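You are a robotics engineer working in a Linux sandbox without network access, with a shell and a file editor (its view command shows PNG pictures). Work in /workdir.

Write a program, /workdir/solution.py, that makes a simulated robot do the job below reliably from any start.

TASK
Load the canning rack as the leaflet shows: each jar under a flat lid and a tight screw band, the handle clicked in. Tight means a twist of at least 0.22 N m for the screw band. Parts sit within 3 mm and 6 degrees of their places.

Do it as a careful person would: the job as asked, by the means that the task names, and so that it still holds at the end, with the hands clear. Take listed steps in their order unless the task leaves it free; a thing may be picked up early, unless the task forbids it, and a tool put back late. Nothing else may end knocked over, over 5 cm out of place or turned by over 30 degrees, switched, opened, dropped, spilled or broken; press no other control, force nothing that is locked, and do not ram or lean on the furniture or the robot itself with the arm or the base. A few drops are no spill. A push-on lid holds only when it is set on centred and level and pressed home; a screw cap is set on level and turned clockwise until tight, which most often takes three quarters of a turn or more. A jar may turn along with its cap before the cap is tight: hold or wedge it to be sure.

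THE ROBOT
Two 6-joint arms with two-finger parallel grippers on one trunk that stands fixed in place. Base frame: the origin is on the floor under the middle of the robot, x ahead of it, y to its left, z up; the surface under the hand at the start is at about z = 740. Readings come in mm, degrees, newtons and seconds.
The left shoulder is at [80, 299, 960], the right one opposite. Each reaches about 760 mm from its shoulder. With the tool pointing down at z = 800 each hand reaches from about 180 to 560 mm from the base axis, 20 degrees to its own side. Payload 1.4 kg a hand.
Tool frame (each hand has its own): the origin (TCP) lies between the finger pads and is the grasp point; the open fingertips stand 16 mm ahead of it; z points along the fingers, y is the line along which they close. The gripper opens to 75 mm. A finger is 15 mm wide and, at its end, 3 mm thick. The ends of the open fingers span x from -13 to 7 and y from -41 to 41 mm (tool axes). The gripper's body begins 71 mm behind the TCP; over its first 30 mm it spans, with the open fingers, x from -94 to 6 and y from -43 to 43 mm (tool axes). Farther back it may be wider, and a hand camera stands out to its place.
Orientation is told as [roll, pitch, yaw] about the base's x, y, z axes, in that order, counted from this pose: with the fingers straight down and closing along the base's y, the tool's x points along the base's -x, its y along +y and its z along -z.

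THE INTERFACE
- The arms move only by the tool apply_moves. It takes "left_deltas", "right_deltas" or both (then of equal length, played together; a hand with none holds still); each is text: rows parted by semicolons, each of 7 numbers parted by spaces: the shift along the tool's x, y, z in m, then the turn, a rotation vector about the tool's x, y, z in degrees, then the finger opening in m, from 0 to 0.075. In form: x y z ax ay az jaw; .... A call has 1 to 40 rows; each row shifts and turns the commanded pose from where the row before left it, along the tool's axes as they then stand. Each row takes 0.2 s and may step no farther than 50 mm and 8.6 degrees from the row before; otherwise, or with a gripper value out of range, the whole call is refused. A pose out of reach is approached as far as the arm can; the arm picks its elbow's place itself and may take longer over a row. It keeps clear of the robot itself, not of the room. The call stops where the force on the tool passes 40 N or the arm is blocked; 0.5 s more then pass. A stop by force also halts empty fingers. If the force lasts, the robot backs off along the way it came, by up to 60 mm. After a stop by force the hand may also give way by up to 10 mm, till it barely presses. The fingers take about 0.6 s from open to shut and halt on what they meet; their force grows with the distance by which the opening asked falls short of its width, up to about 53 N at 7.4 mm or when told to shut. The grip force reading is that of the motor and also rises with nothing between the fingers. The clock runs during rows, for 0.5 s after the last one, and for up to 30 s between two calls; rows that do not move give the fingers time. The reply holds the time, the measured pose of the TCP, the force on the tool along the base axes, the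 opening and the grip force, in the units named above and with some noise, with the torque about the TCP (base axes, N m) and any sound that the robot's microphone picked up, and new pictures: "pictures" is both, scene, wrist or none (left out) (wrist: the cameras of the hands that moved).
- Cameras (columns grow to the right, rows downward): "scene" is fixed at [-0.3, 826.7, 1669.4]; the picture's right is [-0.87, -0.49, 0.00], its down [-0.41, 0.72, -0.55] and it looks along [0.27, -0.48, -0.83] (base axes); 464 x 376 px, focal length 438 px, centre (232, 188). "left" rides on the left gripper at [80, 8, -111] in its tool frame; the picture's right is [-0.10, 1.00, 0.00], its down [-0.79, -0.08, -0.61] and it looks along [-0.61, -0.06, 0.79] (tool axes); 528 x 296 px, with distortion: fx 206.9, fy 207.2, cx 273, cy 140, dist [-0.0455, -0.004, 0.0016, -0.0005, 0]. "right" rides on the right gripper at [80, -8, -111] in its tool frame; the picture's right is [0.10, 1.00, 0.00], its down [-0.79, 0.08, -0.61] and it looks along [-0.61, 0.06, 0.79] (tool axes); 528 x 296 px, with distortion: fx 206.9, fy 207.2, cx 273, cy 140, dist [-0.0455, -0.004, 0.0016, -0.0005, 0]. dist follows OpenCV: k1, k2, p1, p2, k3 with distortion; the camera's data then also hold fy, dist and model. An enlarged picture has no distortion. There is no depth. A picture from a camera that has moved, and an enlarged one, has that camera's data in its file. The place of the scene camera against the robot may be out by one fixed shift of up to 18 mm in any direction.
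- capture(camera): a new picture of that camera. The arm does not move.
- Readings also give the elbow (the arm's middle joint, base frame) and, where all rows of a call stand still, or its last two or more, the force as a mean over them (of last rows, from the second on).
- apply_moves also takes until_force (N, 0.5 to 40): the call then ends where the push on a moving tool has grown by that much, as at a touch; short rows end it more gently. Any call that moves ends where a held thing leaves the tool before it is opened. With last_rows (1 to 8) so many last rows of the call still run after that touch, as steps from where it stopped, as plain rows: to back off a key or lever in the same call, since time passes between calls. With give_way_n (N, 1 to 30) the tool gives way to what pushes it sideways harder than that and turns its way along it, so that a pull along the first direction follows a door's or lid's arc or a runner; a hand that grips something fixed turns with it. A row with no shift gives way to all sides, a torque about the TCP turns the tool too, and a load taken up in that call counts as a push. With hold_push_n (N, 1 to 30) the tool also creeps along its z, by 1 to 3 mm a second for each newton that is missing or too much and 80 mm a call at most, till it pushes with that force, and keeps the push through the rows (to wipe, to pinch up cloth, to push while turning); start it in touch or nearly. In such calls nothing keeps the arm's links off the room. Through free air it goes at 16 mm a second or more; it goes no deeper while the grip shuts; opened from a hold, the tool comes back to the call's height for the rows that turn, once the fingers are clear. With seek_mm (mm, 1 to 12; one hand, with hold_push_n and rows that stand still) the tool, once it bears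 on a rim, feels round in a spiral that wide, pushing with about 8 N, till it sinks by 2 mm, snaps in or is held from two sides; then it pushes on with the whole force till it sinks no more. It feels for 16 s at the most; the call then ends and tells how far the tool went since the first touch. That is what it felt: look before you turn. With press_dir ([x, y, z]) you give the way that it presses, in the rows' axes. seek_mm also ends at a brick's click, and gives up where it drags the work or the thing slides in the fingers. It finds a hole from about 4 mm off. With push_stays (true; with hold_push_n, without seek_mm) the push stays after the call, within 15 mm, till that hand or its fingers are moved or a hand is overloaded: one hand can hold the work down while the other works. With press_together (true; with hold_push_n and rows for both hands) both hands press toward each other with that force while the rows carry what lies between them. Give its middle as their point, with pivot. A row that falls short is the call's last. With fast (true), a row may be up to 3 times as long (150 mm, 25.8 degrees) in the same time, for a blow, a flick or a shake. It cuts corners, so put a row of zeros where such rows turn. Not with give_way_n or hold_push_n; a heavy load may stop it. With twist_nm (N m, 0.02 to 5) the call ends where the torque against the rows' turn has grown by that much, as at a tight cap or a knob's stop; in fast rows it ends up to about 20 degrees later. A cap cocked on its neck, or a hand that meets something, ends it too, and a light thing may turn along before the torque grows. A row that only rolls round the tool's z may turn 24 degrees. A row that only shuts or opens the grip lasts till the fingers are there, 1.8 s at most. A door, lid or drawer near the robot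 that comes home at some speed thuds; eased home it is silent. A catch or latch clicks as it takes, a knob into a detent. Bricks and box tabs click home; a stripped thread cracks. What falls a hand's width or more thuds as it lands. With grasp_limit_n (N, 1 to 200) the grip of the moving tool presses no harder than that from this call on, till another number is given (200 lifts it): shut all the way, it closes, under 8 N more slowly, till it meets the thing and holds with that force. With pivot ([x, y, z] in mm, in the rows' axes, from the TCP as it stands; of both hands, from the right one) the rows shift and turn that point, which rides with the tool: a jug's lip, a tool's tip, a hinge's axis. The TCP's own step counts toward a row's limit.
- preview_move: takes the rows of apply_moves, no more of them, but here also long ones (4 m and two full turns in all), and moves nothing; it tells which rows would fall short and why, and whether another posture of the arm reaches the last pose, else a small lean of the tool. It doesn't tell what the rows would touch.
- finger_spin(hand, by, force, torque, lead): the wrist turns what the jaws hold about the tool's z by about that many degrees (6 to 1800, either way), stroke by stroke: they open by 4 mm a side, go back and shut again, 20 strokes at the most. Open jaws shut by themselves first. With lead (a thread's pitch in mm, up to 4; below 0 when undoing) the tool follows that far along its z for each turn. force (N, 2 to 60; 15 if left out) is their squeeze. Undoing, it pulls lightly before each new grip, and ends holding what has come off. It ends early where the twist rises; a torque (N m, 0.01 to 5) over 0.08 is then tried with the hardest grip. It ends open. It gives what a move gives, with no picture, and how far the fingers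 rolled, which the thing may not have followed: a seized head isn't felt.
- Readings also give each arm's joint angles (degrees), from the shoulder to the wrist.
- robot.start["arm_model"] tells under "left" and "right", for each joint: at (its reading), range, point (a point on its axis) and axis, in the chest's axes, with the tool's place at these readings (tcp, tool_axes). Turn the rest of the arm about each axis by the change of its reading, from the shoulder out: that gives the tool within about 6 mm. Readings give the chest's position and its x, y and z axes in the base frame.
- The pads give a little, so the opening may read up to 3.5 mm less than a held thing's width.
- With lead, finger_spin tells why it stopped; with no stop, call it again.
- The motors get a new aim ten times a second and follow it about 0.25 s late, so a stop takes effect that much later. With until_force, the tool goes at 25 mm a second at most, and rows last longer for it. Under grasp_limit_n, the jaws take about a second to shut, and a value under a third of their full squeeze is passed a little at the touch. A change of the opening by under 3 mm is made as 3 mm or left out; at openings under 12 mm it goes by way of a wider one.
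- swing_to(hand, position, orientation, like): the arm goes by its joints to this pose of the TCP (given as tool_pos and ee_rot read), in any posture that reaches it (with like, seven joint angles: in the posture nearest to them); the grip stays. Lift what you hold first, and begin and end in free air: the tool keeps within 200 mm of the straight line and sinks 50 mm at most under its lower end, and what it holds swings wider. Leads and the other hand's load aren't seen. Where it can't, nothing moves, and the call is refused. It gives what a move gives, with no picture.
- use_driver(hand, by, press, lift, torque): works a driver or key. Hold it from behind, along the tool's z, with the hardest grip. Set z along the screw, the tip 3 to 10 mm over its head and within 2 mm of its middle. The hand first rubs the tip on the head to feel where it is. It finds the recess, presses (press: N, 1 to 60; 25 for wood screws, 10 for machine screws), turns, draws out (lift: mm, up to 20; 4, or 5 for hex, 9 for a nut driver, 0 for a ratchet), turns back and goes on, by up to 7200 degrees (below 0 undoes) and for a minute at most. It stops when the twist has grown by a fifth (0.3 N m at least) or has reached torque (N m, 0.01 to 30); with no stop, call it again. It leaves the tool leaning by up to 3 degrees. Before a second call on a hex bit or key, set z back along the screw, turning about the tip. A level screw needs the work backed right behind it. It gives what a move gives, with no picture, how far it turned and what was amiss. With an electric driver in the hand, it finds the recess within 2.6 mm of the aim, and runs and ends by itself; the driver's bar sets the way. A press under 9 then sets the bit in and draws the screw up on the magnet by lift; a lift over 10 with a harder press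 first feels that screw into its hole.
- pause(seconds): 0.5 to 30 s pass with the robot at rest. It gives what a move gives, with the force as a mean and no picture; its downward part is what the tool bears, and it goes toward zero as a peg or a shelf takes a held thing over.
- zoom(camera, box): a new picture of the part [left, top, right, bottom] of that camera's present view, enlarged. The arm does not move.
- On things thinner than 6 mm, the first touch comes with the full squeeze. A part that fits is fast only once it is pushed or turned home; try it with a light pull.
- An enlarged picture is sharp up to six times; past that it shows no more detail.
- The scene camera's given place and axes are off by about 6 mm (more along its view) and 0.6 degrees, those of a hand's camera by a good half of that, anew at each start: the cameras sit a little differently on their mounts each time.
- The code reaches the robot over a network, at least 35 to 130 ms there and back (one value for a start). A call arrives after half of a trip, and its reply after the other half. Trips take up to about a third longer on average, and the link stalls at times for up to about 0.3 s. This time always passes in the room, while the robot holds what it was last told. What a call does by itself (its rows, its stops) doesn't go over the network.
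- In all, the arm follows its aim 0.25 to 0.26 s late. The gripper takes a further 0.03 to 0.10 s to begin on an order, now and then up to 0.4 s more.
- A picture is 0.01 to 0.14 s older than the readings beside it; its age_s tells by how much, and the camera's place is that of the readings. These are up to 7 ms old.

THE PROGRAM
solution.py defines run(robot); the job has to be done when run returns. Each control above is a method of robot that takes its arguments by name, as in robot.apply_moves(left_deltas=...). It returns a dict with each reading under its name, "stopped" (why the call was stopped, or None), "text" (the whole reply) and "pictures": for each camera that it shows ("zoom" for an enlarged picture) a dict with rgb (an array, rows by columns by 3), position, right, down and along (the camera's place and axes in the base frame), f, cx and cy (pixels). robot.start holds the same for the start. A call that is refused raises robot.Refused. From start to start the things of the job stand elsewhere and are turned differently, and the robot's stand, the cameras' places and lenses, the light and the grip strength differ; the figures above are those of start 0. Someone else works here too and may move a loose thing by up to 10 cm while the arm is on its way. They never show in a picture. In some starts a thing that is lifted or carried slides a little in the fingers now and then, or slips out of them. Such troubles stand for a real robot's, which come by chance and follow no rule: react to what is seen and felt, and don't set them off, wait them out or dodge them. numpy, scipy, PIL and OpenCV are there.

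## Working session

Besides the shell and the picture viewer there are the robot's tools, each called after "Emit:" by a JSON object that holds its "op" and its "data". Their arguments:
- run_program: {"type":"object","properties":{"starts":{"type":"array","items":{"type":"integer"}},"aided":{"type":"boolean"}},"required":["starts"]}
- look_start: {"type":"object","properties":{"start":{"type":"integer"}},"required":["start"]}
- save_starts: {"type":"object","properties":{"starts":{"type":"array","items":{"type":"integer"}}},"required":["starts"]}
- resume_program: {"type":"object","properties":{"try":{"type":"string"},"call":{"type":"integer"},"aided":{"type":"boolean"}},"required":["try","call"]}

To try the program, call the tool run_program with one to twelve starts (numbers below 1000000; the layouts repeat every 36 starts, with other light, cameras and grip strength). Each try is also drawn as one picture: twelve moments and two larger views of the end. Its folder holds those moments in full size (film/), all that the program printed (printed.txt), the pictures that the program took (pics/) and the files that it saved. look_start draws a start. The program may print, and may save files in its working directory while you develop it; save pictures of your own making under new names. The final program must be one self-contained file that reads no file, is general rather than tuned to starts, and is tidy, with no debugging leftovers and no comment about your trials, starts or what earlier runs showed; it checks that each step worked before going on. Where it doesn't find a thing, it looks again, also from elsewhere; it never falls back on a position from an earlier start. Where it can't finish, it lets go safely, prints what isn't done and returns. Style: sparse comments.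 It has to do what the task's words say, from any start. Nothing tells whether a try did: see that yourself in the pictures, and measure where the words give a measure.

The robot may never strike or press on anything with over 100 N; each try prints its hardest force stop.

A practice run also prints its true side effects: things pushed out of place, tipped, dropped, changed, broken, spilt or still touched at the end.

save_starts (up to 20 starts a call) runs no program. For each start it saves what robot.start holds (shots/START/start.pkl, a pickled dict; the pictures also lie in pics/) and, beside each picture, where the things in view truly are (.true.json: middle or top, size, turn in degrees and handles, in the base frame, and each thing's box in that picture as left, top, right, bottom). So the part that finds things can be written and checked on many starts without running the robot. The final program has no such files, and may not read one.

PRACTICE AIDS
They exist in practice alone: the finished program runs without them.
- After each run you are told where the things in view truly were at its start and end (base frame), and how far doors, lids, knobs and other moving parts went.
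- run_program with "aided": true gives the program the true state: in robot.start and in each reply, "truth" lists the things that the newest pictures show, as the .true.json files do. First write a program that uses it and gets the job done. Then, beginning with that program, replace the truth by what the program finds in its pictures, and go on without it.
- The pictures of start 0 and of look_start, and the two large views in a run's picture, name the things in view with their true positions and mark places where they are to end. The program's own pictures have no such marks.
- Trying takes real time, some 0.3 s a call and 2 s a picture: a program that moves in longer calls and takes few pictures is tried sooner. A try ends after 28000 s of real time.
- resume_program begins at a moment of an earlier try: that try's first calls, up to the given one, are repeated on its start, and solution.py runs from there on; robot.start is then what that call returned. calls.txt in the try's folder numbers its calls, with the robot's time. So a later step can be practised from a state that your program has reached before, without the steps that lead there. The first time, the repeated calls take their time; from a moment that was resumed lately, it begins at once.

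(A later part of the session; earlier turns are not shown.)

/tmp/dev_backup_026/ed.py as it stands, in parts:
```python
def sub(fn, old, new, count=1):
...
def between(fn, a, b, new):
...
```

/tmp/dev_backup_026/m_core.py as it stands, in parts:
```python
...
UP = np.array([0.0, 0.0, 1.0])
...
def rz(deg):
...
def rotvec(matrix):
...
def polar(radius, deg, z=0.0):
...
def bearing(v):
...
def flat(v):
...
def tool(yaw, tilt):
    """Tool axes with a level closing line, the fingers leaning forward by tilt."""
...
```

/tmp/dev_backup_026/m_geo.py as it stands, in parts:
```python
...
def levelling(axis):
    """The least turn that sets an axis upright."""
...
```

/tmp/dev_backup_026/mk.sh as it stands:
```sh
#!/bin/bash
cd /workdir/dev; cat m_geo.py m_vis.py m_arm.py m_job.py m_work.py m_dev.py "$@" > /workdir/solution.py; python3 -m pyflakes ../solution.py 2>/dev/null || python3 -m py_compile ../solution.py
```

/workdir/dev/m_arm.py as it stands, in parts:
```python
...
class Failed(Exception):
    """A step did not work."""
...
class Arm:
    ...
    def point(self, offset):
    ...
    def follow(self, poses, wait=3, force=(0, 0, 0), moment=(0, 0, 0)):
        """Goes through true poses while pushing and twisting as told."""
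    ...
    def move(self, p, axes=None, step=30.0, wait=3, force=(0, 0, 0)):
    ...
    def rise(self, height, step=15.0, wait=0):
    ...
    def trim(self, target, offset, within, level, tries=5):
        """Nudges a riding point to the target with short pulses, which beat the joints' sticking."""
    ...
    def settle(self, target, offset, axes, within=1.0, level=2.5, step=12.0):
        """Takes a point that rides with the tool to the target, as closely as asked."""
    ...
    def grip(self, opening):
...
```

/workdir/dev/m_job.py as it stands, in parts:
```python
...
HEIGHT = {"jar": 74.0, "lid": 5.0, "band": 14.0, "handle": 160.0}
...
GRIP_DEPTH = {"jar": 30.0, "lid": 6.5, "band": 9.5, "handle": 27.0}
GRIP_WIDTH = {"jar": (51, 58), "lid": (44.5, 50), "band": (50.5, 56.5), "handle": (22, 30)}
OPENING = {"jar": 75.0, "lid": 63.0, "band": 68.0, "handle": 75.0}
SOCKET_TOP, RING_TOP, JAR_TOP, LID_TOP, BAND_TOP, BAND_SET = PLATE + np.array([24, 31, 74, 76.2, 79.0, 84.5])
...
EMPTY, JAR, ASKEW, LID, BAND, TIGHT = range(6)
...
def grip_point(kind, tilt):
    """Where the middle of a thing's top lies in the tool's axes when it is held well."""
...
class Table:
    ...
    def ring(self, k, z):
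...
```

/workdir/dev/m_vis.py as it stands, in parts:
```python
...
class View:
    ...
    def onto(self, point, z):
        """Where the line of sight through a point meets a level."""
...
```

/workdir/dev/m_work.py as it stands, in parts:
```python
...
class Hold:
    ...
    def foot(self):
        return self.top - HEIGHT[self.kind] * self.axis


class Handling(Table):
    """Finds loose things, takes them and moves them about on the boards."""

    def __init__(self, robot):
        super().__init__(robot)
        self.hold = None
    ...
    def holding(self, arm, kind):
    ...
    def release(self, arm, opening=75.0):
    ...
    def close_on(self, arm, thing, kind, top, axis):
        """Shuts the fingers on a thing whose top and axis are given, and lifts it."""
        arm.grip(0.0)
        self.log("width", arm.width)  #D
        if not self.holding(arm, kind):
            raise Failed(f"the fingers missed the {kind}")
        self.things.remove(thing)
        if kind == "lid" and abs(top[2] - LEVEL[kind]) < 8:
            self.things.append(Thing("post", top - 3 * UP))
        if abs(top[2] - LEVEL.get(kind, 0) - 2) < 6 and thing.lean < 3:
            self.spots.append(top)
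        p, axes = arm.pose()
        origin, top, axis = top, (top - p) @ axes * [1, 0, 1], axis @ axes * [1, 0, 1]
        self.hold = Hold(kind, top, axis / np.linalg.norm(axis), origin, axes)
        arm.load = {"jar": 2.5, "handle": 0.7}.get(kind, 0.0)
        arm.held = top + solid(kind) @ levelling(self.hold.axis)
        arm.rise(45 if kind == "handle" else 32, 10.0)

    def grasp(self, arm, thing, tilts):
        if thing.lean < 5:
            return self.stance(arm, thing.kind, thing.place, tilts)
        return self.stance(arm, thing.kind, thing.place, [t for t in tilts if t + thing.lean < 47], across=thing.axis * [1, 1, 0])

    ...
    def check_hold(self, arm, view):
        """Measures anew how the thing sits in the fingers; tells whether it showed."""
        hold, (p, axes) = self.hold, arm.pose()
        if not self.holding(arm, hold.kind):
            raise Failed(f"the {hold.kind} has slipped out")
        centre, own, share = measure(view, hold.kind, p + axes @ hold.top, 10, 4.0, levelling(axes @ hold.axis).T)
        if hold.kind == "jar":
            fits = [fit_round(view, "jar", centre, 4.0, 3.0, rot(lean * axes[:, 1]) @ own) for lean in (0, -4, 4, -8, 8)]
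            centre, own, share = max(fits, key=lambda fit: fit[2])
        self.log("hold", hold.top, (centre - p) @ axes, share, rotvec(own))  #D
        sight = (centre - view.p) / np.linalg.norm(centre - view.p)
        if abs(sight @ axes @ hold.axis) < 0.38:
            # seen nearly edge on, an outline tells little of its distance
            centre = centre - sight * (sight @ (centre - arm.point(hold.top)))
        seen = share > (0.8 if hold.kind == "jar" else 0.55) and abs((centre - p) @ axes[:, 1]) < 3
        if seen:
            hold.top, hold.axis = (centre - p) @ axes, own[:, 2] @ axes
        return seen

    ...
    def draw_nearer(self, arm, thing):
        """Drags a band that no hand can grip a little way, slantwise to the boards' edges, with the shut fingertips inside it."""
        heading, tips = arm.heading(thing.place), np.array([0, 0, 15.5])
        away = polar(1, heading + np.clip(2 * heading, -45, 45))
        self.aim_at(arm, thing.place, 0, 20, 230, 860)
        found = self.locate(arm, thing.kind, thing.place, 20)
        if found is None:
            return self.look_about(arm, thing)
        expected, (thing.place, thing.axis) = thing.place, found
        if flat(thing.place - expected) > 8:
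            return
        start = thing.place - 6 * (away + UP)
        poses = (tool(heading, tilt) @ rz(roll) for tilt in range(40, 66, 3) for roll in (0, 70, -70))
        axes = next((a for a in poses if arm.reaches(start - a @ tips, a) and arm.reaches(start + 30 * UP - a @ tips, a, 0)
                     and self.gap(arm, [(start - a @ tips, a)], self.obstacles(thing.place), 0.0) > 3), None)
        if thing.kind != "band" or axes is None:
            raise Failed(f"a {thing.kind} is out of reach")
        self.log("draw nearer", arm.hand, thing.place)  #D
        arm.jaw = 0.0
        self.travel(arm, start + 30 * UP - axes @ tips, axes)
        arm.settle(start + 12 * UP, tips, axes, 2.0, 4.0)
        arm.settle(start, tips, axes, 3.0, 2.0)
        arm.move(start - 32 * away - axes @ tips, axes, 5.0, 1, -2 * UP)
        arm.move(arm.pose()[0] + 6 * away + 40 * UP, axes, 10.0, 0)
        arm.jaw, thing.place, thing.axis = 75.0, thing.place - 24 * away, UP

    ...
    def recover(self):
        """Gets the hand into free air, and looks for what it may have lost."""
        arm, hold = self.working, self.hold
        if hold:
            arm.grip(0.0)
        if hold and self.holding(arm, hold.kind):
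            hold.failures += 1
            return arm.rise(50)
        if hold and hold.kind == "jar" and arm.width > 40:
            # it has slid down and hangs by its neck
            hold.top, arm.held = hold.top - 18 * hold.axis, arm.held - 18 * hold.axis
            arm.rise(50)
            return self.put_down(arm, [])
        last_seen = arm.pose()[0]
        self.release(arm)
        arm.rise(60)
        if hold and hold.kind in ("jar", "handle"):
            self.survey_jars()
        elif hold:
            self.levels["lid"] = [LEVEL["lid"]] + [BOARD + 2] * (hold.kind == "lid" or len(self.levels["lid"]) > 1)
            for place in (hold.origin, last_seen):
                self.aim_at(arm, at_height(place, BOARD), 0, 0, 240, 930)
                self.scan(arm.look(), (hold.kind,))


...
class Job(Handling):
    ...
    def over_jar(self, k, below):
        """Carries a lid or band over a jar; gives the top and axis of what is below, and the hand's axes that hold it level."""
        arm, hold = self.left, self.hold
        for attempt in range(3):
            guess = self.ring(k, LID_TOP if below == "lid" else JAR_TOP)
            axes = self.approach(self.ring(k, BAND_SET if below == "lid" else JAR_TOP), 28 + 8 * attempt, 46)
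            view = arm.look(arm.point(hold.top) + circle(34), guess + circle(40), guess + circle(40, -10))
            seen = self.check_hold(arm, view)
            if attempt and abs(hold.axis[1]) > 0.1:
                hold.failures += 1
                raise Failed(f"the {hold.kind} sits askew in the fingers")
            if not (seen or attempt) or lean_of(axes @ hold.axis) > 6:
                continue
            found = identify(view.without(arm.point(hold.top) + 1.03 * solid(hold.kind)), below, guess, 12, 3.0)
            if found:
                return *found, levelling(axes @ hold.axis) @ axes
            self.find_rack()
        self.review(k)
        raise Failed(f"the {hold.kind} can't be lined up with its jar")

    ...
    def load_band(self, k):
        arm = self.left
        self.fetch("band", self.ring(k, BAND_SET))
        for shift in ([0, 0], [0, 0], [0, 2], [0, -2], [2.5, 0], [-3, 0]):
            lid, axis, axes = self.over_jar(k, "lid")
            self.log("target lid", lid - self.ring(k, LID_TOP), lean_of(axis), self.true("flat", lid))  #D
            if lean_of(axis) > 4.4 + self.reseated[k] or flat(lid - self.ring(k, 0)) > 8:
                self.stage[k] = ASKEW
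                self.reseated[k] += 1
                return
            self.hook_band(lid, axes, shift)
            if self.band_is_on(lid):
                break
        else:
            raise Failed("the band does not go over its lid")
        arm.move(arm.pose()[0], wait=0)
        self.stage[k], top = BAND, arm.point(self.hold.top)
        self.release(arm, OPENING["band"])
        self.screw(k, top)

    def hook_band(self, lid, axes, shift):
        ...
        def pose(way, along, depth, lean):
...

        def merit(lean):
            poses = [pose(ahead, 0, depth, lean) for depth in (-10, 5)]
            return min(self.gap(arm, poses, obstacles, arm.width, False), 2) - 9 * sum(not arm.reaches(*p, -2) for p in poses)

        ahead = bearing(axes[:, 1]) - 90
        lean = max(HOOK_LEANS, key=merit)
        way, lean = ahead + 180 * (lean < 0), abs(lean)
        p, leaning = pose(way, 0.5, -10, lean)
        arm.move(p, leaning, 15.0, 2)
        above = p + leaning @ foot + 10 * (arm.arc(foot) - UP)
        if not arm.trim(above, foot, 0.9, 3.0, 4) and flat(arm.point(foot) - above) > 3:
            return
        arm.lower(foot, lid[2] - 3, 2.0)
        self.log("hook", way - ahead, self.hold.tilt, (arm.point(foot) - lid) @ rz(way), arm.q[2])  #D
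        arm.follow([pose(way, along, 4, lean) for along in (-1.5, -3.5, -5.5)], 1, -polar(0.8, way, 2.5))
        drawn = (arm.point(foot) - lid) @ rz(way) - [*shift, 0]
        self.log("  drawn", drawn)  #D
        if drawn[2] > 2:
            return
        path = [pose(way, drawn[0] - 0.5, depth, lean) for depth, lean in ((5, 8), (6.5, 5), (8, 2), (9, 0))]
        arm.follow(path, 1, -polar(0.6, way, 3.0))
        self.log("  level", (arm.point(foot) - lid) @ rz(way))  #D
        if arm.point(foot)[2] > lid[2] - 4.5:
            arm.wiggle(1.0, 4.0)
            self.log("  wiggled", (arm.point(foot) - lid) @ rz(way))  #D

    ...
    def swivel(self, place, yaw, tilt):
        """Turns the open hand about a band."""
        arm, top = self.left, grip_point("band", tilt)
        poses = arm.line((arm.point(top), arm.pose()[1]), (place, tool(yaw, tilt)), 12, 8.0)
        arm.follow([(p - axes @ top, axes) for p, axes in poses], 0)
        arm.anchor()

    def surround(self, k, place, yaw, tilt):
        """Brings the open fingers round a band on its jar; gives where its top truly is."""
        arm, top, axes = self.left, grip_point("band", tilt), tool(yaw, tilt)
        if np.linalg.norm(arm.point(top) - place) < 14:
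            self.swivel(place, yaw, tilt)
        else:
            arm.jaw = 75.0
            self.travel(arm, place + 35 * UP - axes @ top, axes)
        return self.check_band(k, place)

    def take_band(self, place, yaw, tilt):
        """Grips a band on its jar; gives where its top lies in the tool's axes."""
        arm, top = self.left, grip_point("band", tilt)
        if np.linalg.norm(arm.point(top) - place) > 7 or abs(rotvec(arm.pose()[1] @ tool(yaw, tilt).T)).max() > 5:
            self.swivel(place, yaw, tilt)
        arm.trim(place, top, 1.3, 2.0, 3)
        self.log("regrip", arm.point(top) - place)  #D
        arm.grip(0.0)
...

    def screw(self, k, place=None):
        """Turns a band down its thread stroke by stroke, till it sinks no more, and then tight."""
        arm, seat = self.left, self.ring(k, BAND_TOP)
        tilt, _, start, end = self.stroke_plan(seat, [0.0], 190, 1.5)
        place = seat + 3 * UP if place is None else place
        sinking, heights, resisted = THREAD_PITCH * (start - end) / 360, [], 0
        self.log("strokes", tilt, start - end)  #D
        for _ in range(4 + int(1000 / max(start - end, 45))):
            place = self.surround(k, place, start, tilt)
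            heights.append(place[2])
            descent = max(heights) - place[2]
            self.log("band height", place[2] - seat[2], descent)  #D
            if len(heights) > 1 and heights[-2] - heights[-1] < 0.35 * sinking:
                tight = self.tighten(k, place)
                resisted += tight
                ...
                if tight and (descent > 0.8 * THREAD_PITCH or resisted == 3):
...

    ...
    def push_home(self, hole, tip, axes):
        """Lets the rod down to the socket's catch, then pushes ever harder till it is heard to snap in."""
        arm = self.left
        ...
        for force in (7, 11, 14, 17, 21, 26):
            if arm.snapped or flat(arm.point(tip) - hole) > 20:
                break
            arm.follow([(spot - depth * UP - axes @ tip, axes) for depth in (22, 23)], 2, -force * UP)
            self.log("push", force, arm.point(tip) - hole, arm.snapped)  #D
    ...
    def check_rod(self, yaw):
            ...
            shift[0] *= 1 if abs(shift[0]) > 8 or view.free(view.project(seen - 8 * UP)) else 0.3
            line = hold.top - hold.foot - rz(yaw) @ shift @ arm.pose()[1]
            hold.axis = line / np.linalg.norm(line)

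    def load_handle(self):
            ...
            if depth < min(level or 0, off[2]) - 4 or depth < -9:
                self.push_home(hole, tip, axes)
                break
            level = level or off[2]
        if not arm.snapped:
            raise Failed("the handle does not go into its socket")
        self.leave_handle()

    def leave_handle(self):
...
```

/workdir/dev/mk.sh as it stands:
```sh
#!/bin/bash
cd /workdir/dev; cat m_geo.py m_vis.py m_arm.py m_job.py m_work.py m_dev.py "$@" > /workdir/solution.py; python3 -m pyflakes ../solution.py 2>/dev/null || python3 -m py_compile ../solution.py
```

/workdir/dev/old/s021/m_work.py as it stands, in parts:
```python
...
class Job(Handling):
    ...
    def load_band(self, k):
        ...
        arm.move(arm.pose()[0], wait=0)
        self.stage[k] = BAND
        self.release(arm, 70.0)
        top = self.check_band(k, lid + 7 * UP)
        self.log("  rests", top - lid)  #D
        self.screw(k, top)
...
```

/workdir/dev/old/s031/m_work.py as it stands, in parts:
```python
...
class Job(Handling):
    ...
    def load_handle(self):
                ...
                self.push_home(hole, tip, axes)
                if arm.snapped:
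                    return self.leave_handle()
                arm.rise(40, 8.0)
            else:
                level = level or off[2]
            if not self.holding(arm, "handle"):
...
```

View /workdir/dev/sheet1.png

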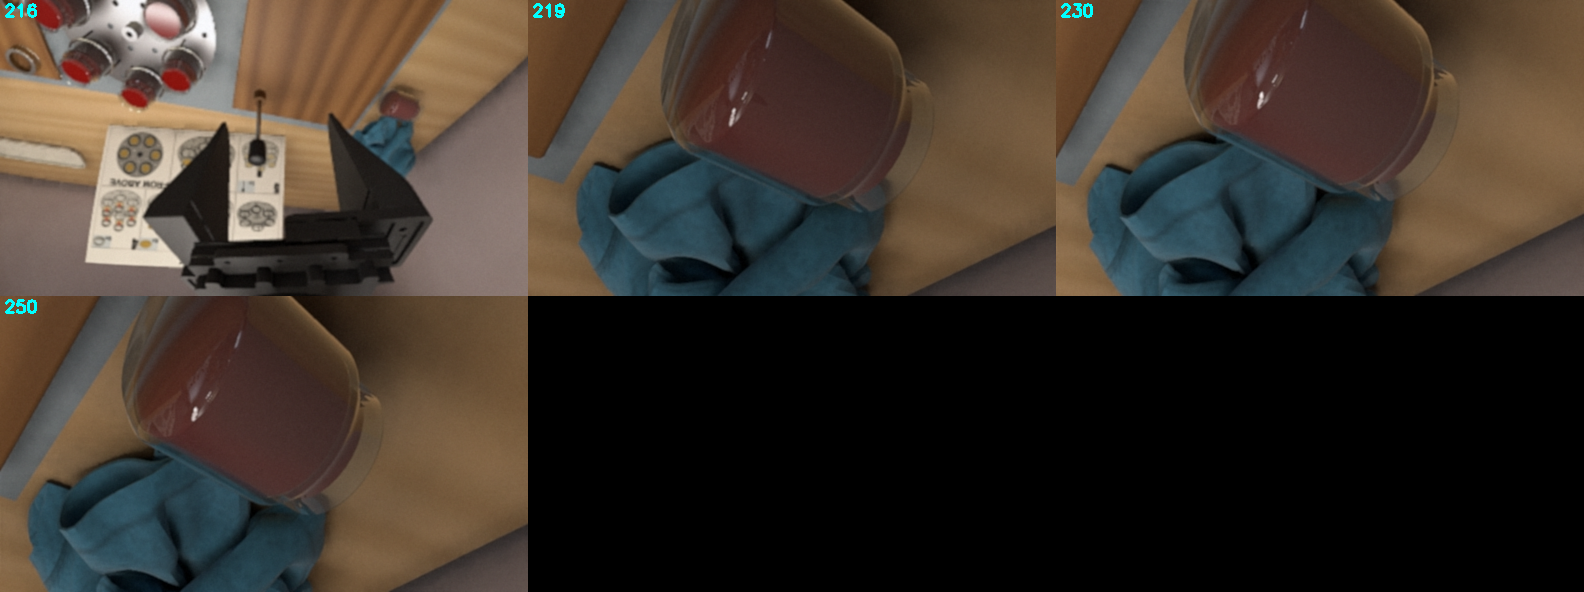

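View /workdir/dev/sheet.png

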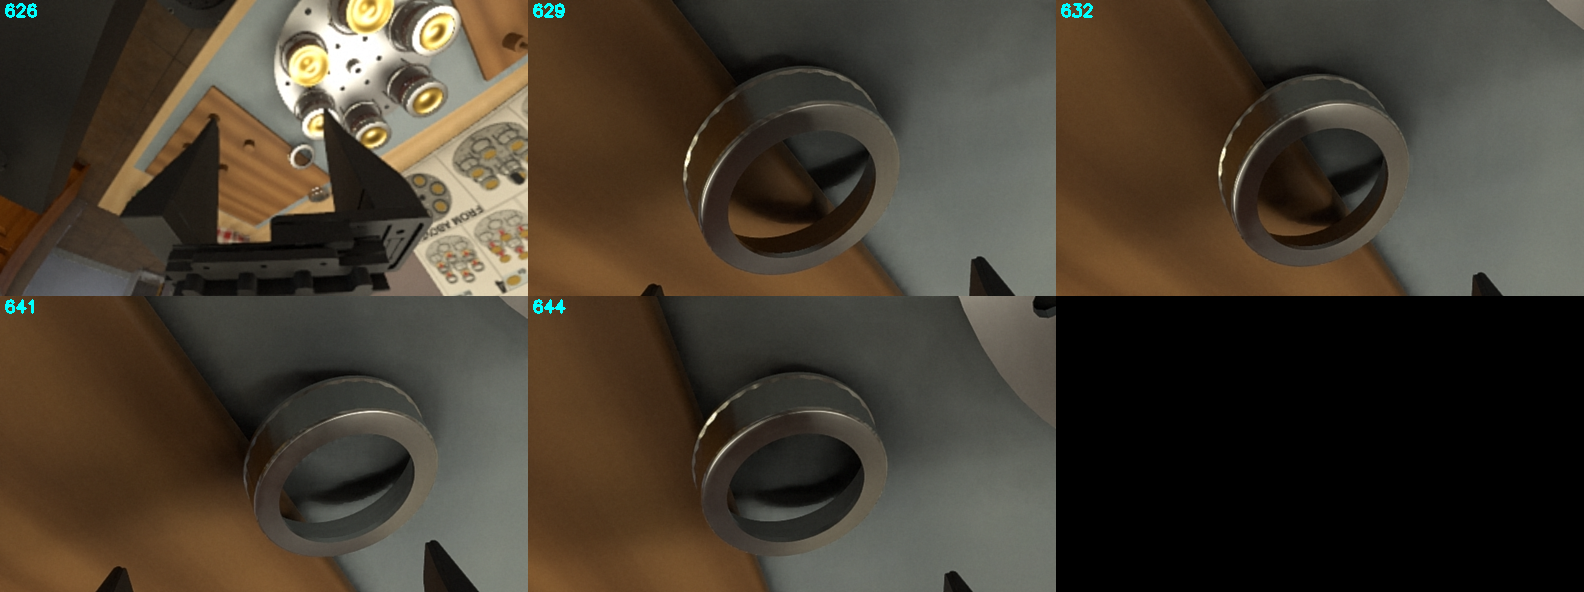

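```bash
cd /workdir/dev; cat > e36.py <<'E'
from ed import *
W='m_work.py'
sub('m_job.py','"jar": (51, 58)','"jar": (51, 61)')
# 1
sub(W,'''    def grasp(self, arm, thing, tilts):
        if thing.lean < 5:''','''    def grasp(self, arm, thing, tilts):
        if thing.kind == "band" and sum(flat(thing.place - place) < 15 for place, _, _ in self.awkward) > 1:
            return None
        if thing.lean < 5:''')
sub(W,'''        """Drags a band that no hand can grip a little way, slantwise to the boards' edges, with the shut fingertips inside it."""
        heading, tips = arm.heading(thing.place), np.array([0, 0, 15.5])
        away = polar(1, heading + np.clip(2 * heading, -45, 45))
''','''        """Drags a band that no hand can grip a little way, with the shut fingertips inside it."""
        heading, tips = arm.heading(thing.place), np.array([0, 0, 15.5])
''')
sub(W,'''        start = thing.place - 6 * (away + UP)
''','''        # up the edge that it leans on, or else slantwise to the boards' edges
        away = polar(1, bearing(thing.axis) if thing.lean > 5 else heading + np.clip(2 * heading, -45, 45))
        start = thing.place - 6 * (away + UP)
''')
# 2
between(W,'''        arm, top = self.left, grip_point("band", tilt)
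        if np.linalg.norm(arm.point(top) - place) > 7 or''','''        arm.grip(0.0)
        if not self.holding(arm, "band"):''','''        arm, top, axes = self.left, grip_point("band", tilt), tool(yaw, tilt)
        if np.linalg.norm(arm.point(top) - place) > 7 or abs(rotvec(arm.pose()[1] @ axes.T)).max() > 5:
            self.swivel(place, yaw, tilt)
        for _ in range(3):
            arm.trim(place, top, 1.3, 2.0, 3)
            error = arm.point(top) - place
            self.log("regrip", error)  #D
            if flat(error) < 5 and error[2] < 4.5:
                break
            arm.jaw = 75.0
            arm.settle(place + 20 * UP, top, axes, 2.0, 5.0)
            arm.move(place - axes @ top, axes, 8.0, 2)
        else:
            raise Failed("the fingers do not get round the band on its jar")
''')
sub(W,'''        last_seen = arm.pose()[0]
        self.release(arm)
''','''        last_seen = arm.pose()[0]
        if arm.width < 4:
            # shut fingertips may be inside a band or a jar
            arm.rise(25)
        self.release(arm)
''')
# 3
sub(W,'''        self.stage[k], top = BAND, arm.point(self.hold.top)
        self.release(arm, OPENING["band"])
        self.screw(k, top)
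''','''        self.stage[k] = BAND
        self.release(arm)
        arm.rise(32, 10.0)
''')
sub(W,'def screw(self, k, place=None):','def screw(self, k):')
sub(W,'place = seat + 3 * UP if place is None else place','place = self.ring(k, BAND_SET)')
# 4
sub(W,'''        if abs(sight @ axes @ hold.axis) < 0.38:
            # seen nearly edge on, an outline tells little of its distance
            centre = centre - sight * (sight @ (centre - arm.point(hold.top)))
''','''        farther = sight @ (centre - arm.point(hold.top))
        # an outline tells little of its distance, least of all when seen edge on
        if abs(sight @ axes @ hold.axis) < 0.38:
            centre = centre - farther * sight
        elif hold.kind == "band" and abs(farther) < 4:
            centre = centre - farther * sight / 2
''')
sub(W,'''            if found:
                return *found, levelling(axes @ hold.axis) @ axes
''','''            if found:
                top = view.onto(found[0], (found[0][2] + guess[2]) / 2) if below == "lid" else found[0]
                return top, found[1], levelling(axes @ hold.axis) @ axes
''')
sub(W,'for shift in ([0, 0], [0, 0], [0, 2], [0, -2], [2.5, 0], [-3, 0]):','for shift in ([0, 0], [-1.5, 0], [-1, 2], [-1, -2], [2.5, 0], [-4, 0]):')
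sub(W,'4.4 + self.reseated[k]','4.4 + 3 * self.reseated[k]')
sub(W,'pose(way, 0.5, -10, lean)','pose(way, 0, -10, lean)')
between(W,'''        arm.follow([pose(way, along, 4, lean) for along in (-1.5''','''        if drawn[2] > 2:''','''        for back in (5.5, 8.5, 11.5):
            arm.follow([pose(way, along - back, 4, lean) for along in (4, 2, 0)], 1, -polar(0.8, way, 2.5))
            drawn = (arm.point(foot) - lid) @ rz(way) - [*shift, 0]
            self.log("  drawn", drawn)  #D
            if drawn[2] < -1 or drawn[0] < -4.5:
                break
''')
# 5
sub(W,'''            if arm.snapped or flat(arm.point(tip) - hole) > 20:
                break
''','''            if arm.snapped:
                break
            if flat(arm.point(tip) - hole) > 20:
                return
''')
sub(W,'''            line = hold.top - hold.foot - rz(yaw) @ shift @ arm.pose()[1]
            hold.axis = line / np.linalg.norm(line)
''','''            hold.swing(rz(yaw) @ shift @ arm.pose()[1])
''')
sub(W,'''        return self.top - HEIGHT[self.kind] * self.axis

''','''        return self.top - HEIGHT[self.kind] * self.axis

    def swing(self, shift):
        """Takes the foot to lie that far from where it was thought to be."""
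        line = self.top - self.foot - shift
        self.axis = line / np.linalg.norm(line)

''')
sub(W,'''                self.push_home(hole, tip, axes)
                break
''','''                self.push_home(hole, tip, axes)
                beside = arm.point(tip) - hole
                if not arm.snapped and (flat(beside) > 20 or flat(shift) > 4):
                    # the rod has gone over the socket's edge
                    hold.swing(polar(14 - flat(shift), bearing(rz(yaw) @ shift + beside / 10)) @ axes)
                break
''')
E
python3 e36.py && ./mk.sh && python3 mock.py 33 35 16 2>&1 | tail -12
```

```text
Not done, as the handle does not go into its socket. Still left: the handle to click in.
33 clock 1048 calls 563 cpu 11 in rack [6, 6, 6, 0] elbow [  3. -11. 155. -21.  91.  -1. 524.   1.] 37.0
35 clock 1130 calls 619 cpu 14 in rack [6, 6, 6, 1] elbow [ -2.  24. 140. -20. 136.  46. 105.   1.] 33.0
16 clock 1044 calls 547 cpu 14 in rack [6, 6, 6, 1] elbow [ 34.  30. 136. -33.  90.  -0. 472.  -1.] 41.0
```

```bash
cd /workdir/dev; grep -n "snap\|socket\|handle" mock.py | head -20; python3 mock.py 33 >/dev/null 2>&1; ls -t | head -3; grep -E "TROUBLE| land | rod | down | push |socket" $(ls -t notes.txt ../notes.txt mock*/notes.txt 2>/dev/null | head -1) | tail -42 | head -20 | cut -c1-120
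```

```text
24:    for kind,n,c,z,sp in (('band',3,lids+[210,0,0],764,(70,110,0)),('handle',1,jars+[130,-110,0],911,(40,30,0))):
39:        if s.held and s.held[0]['kind']=='handle' and s.held[0]['top'][2]<925 and flat(s.held[0]['top'][:2]-W.rack[:2])<9: r['text']='heard: snap'
65:                    if t['kind']!='handle':
81:    t=near('handle',g,within); return (1.,t['top'].copy()) if t else (0.,g)
86:def find_knob(view,allowed): return find_round(view,'handle',0,allowed)
89:def measure_socket(view,g): return at_height(W.rack,SOCKET_TOP)
98:    print(n,'clock %.0f calls %d cpu %.0f'%(r.clock,r.calls,time.time()-t),'in rack',[int(sum(t['kind']==k and flat(t['top'][:2]-W.rack[:2])<95 for t in W.things)) for k in ('jar','lid','band','handle')],'elbow',np.array(W.qs)[np.array(W.qs)[:,2].argmax()].round(),np.array(W.qs)[:,2].min().round(),flush=True)
m_work.py
m_job.py
e36.py
```

```bash
cd /workdir/dev; sed -n '1,8p;90,100p' mock.py | cut -c1-220; f=$(find /tmp /workdir -name notes.txt -mmin -3 2>/dev/null | head -1); echo $f;  grep -E "TROUBLE| land | rod | down | push |socket" $f | sed -n '/socket/,$p' | head -14 | cut -c1-120
```

```text
"""Kinematic stand-in for the robot with perfect eyes: catches logic and reach errors."""
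import sys,os,json,glob,pickle,io,time
import numpy as np
os.makedirs('/tmp/mock',exist_ok=True); os.chdir('/tmp/mock')
exec(compile(open('/workdir/solution.py').read(),'/workdir/solution.py','exec'))
class W: pass
_sag=Arm.sag
Arm.sag=lambda self,q,force=(0,0,0),moment=(0,0,0): _sag(self,q,force if self.load==0.7 else (0,0,0))
def measure_rod(view,top,tip): return tip,1.
def cal(self): self.rack=W.rack.copy()
def calr(self): self.search(RIGHT_VIEWS[:4],('lid','band'),lambda:False)
Table.calibrate_left,Table.calibrate_right=cal,calr
for n in map(int,sys.argv[1:]):
    layout(n); W.qs=[]; r=Robot(n); t=time.time()
    if 'LOG' in globals(): LOG.write(f'######## {n}\n')
    run(r)
    print(n,'clock %.0f calls %d cpu %.0f'%(r.clock,r.calls,time.time()-t),'in rack',[int(sum(t['kind']==k and flat(t['top'][:2]-W.rack[:2])<95 for t in W.things)) for k in ('jar','lid','band','handle')],'elbow',np.array
/tmp/mock/notes.txt
641 875s socket [0.00 0.00 0.00]
644 877s rod 33.92 [0.00 0.00 0.00] 1.00 False
653 889s land [0.00 0.00 0.00] [-1.4 0.3 -2.5] -20.36
654 890s down [-24.8 -0.3 -25.4] False
654 890s TROUBLE the handle does not go into its socket
660 894s socket [0.00 0.00 0.00]
663 897s rod 38.91 [0.00 0.00 0.00] 1.00 False
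672 908s land [0.00 0.00 0.00] [-2.3 0.3 -2.8] -23.13
673 910s down [-28.7 -0.1 -26.1] False
673 910s TROUBLE the handle does not go into its socket
679 914s socket [0.00 0.00 0.00]
682 916s rod 43.91 [0.00 0.00 0.00] 1.00 False
691 928s land [0.00 0.00 0.00] [-3.3 0.3 -3.2] -26.22
692 929s down [-32.2 0.1 -26.8] False
```

```bash
cd /workdir/dev; mkdir -p old/s038 && cp m_*.py old/s038/; ./mk.sh
```

```text
(no output)
```

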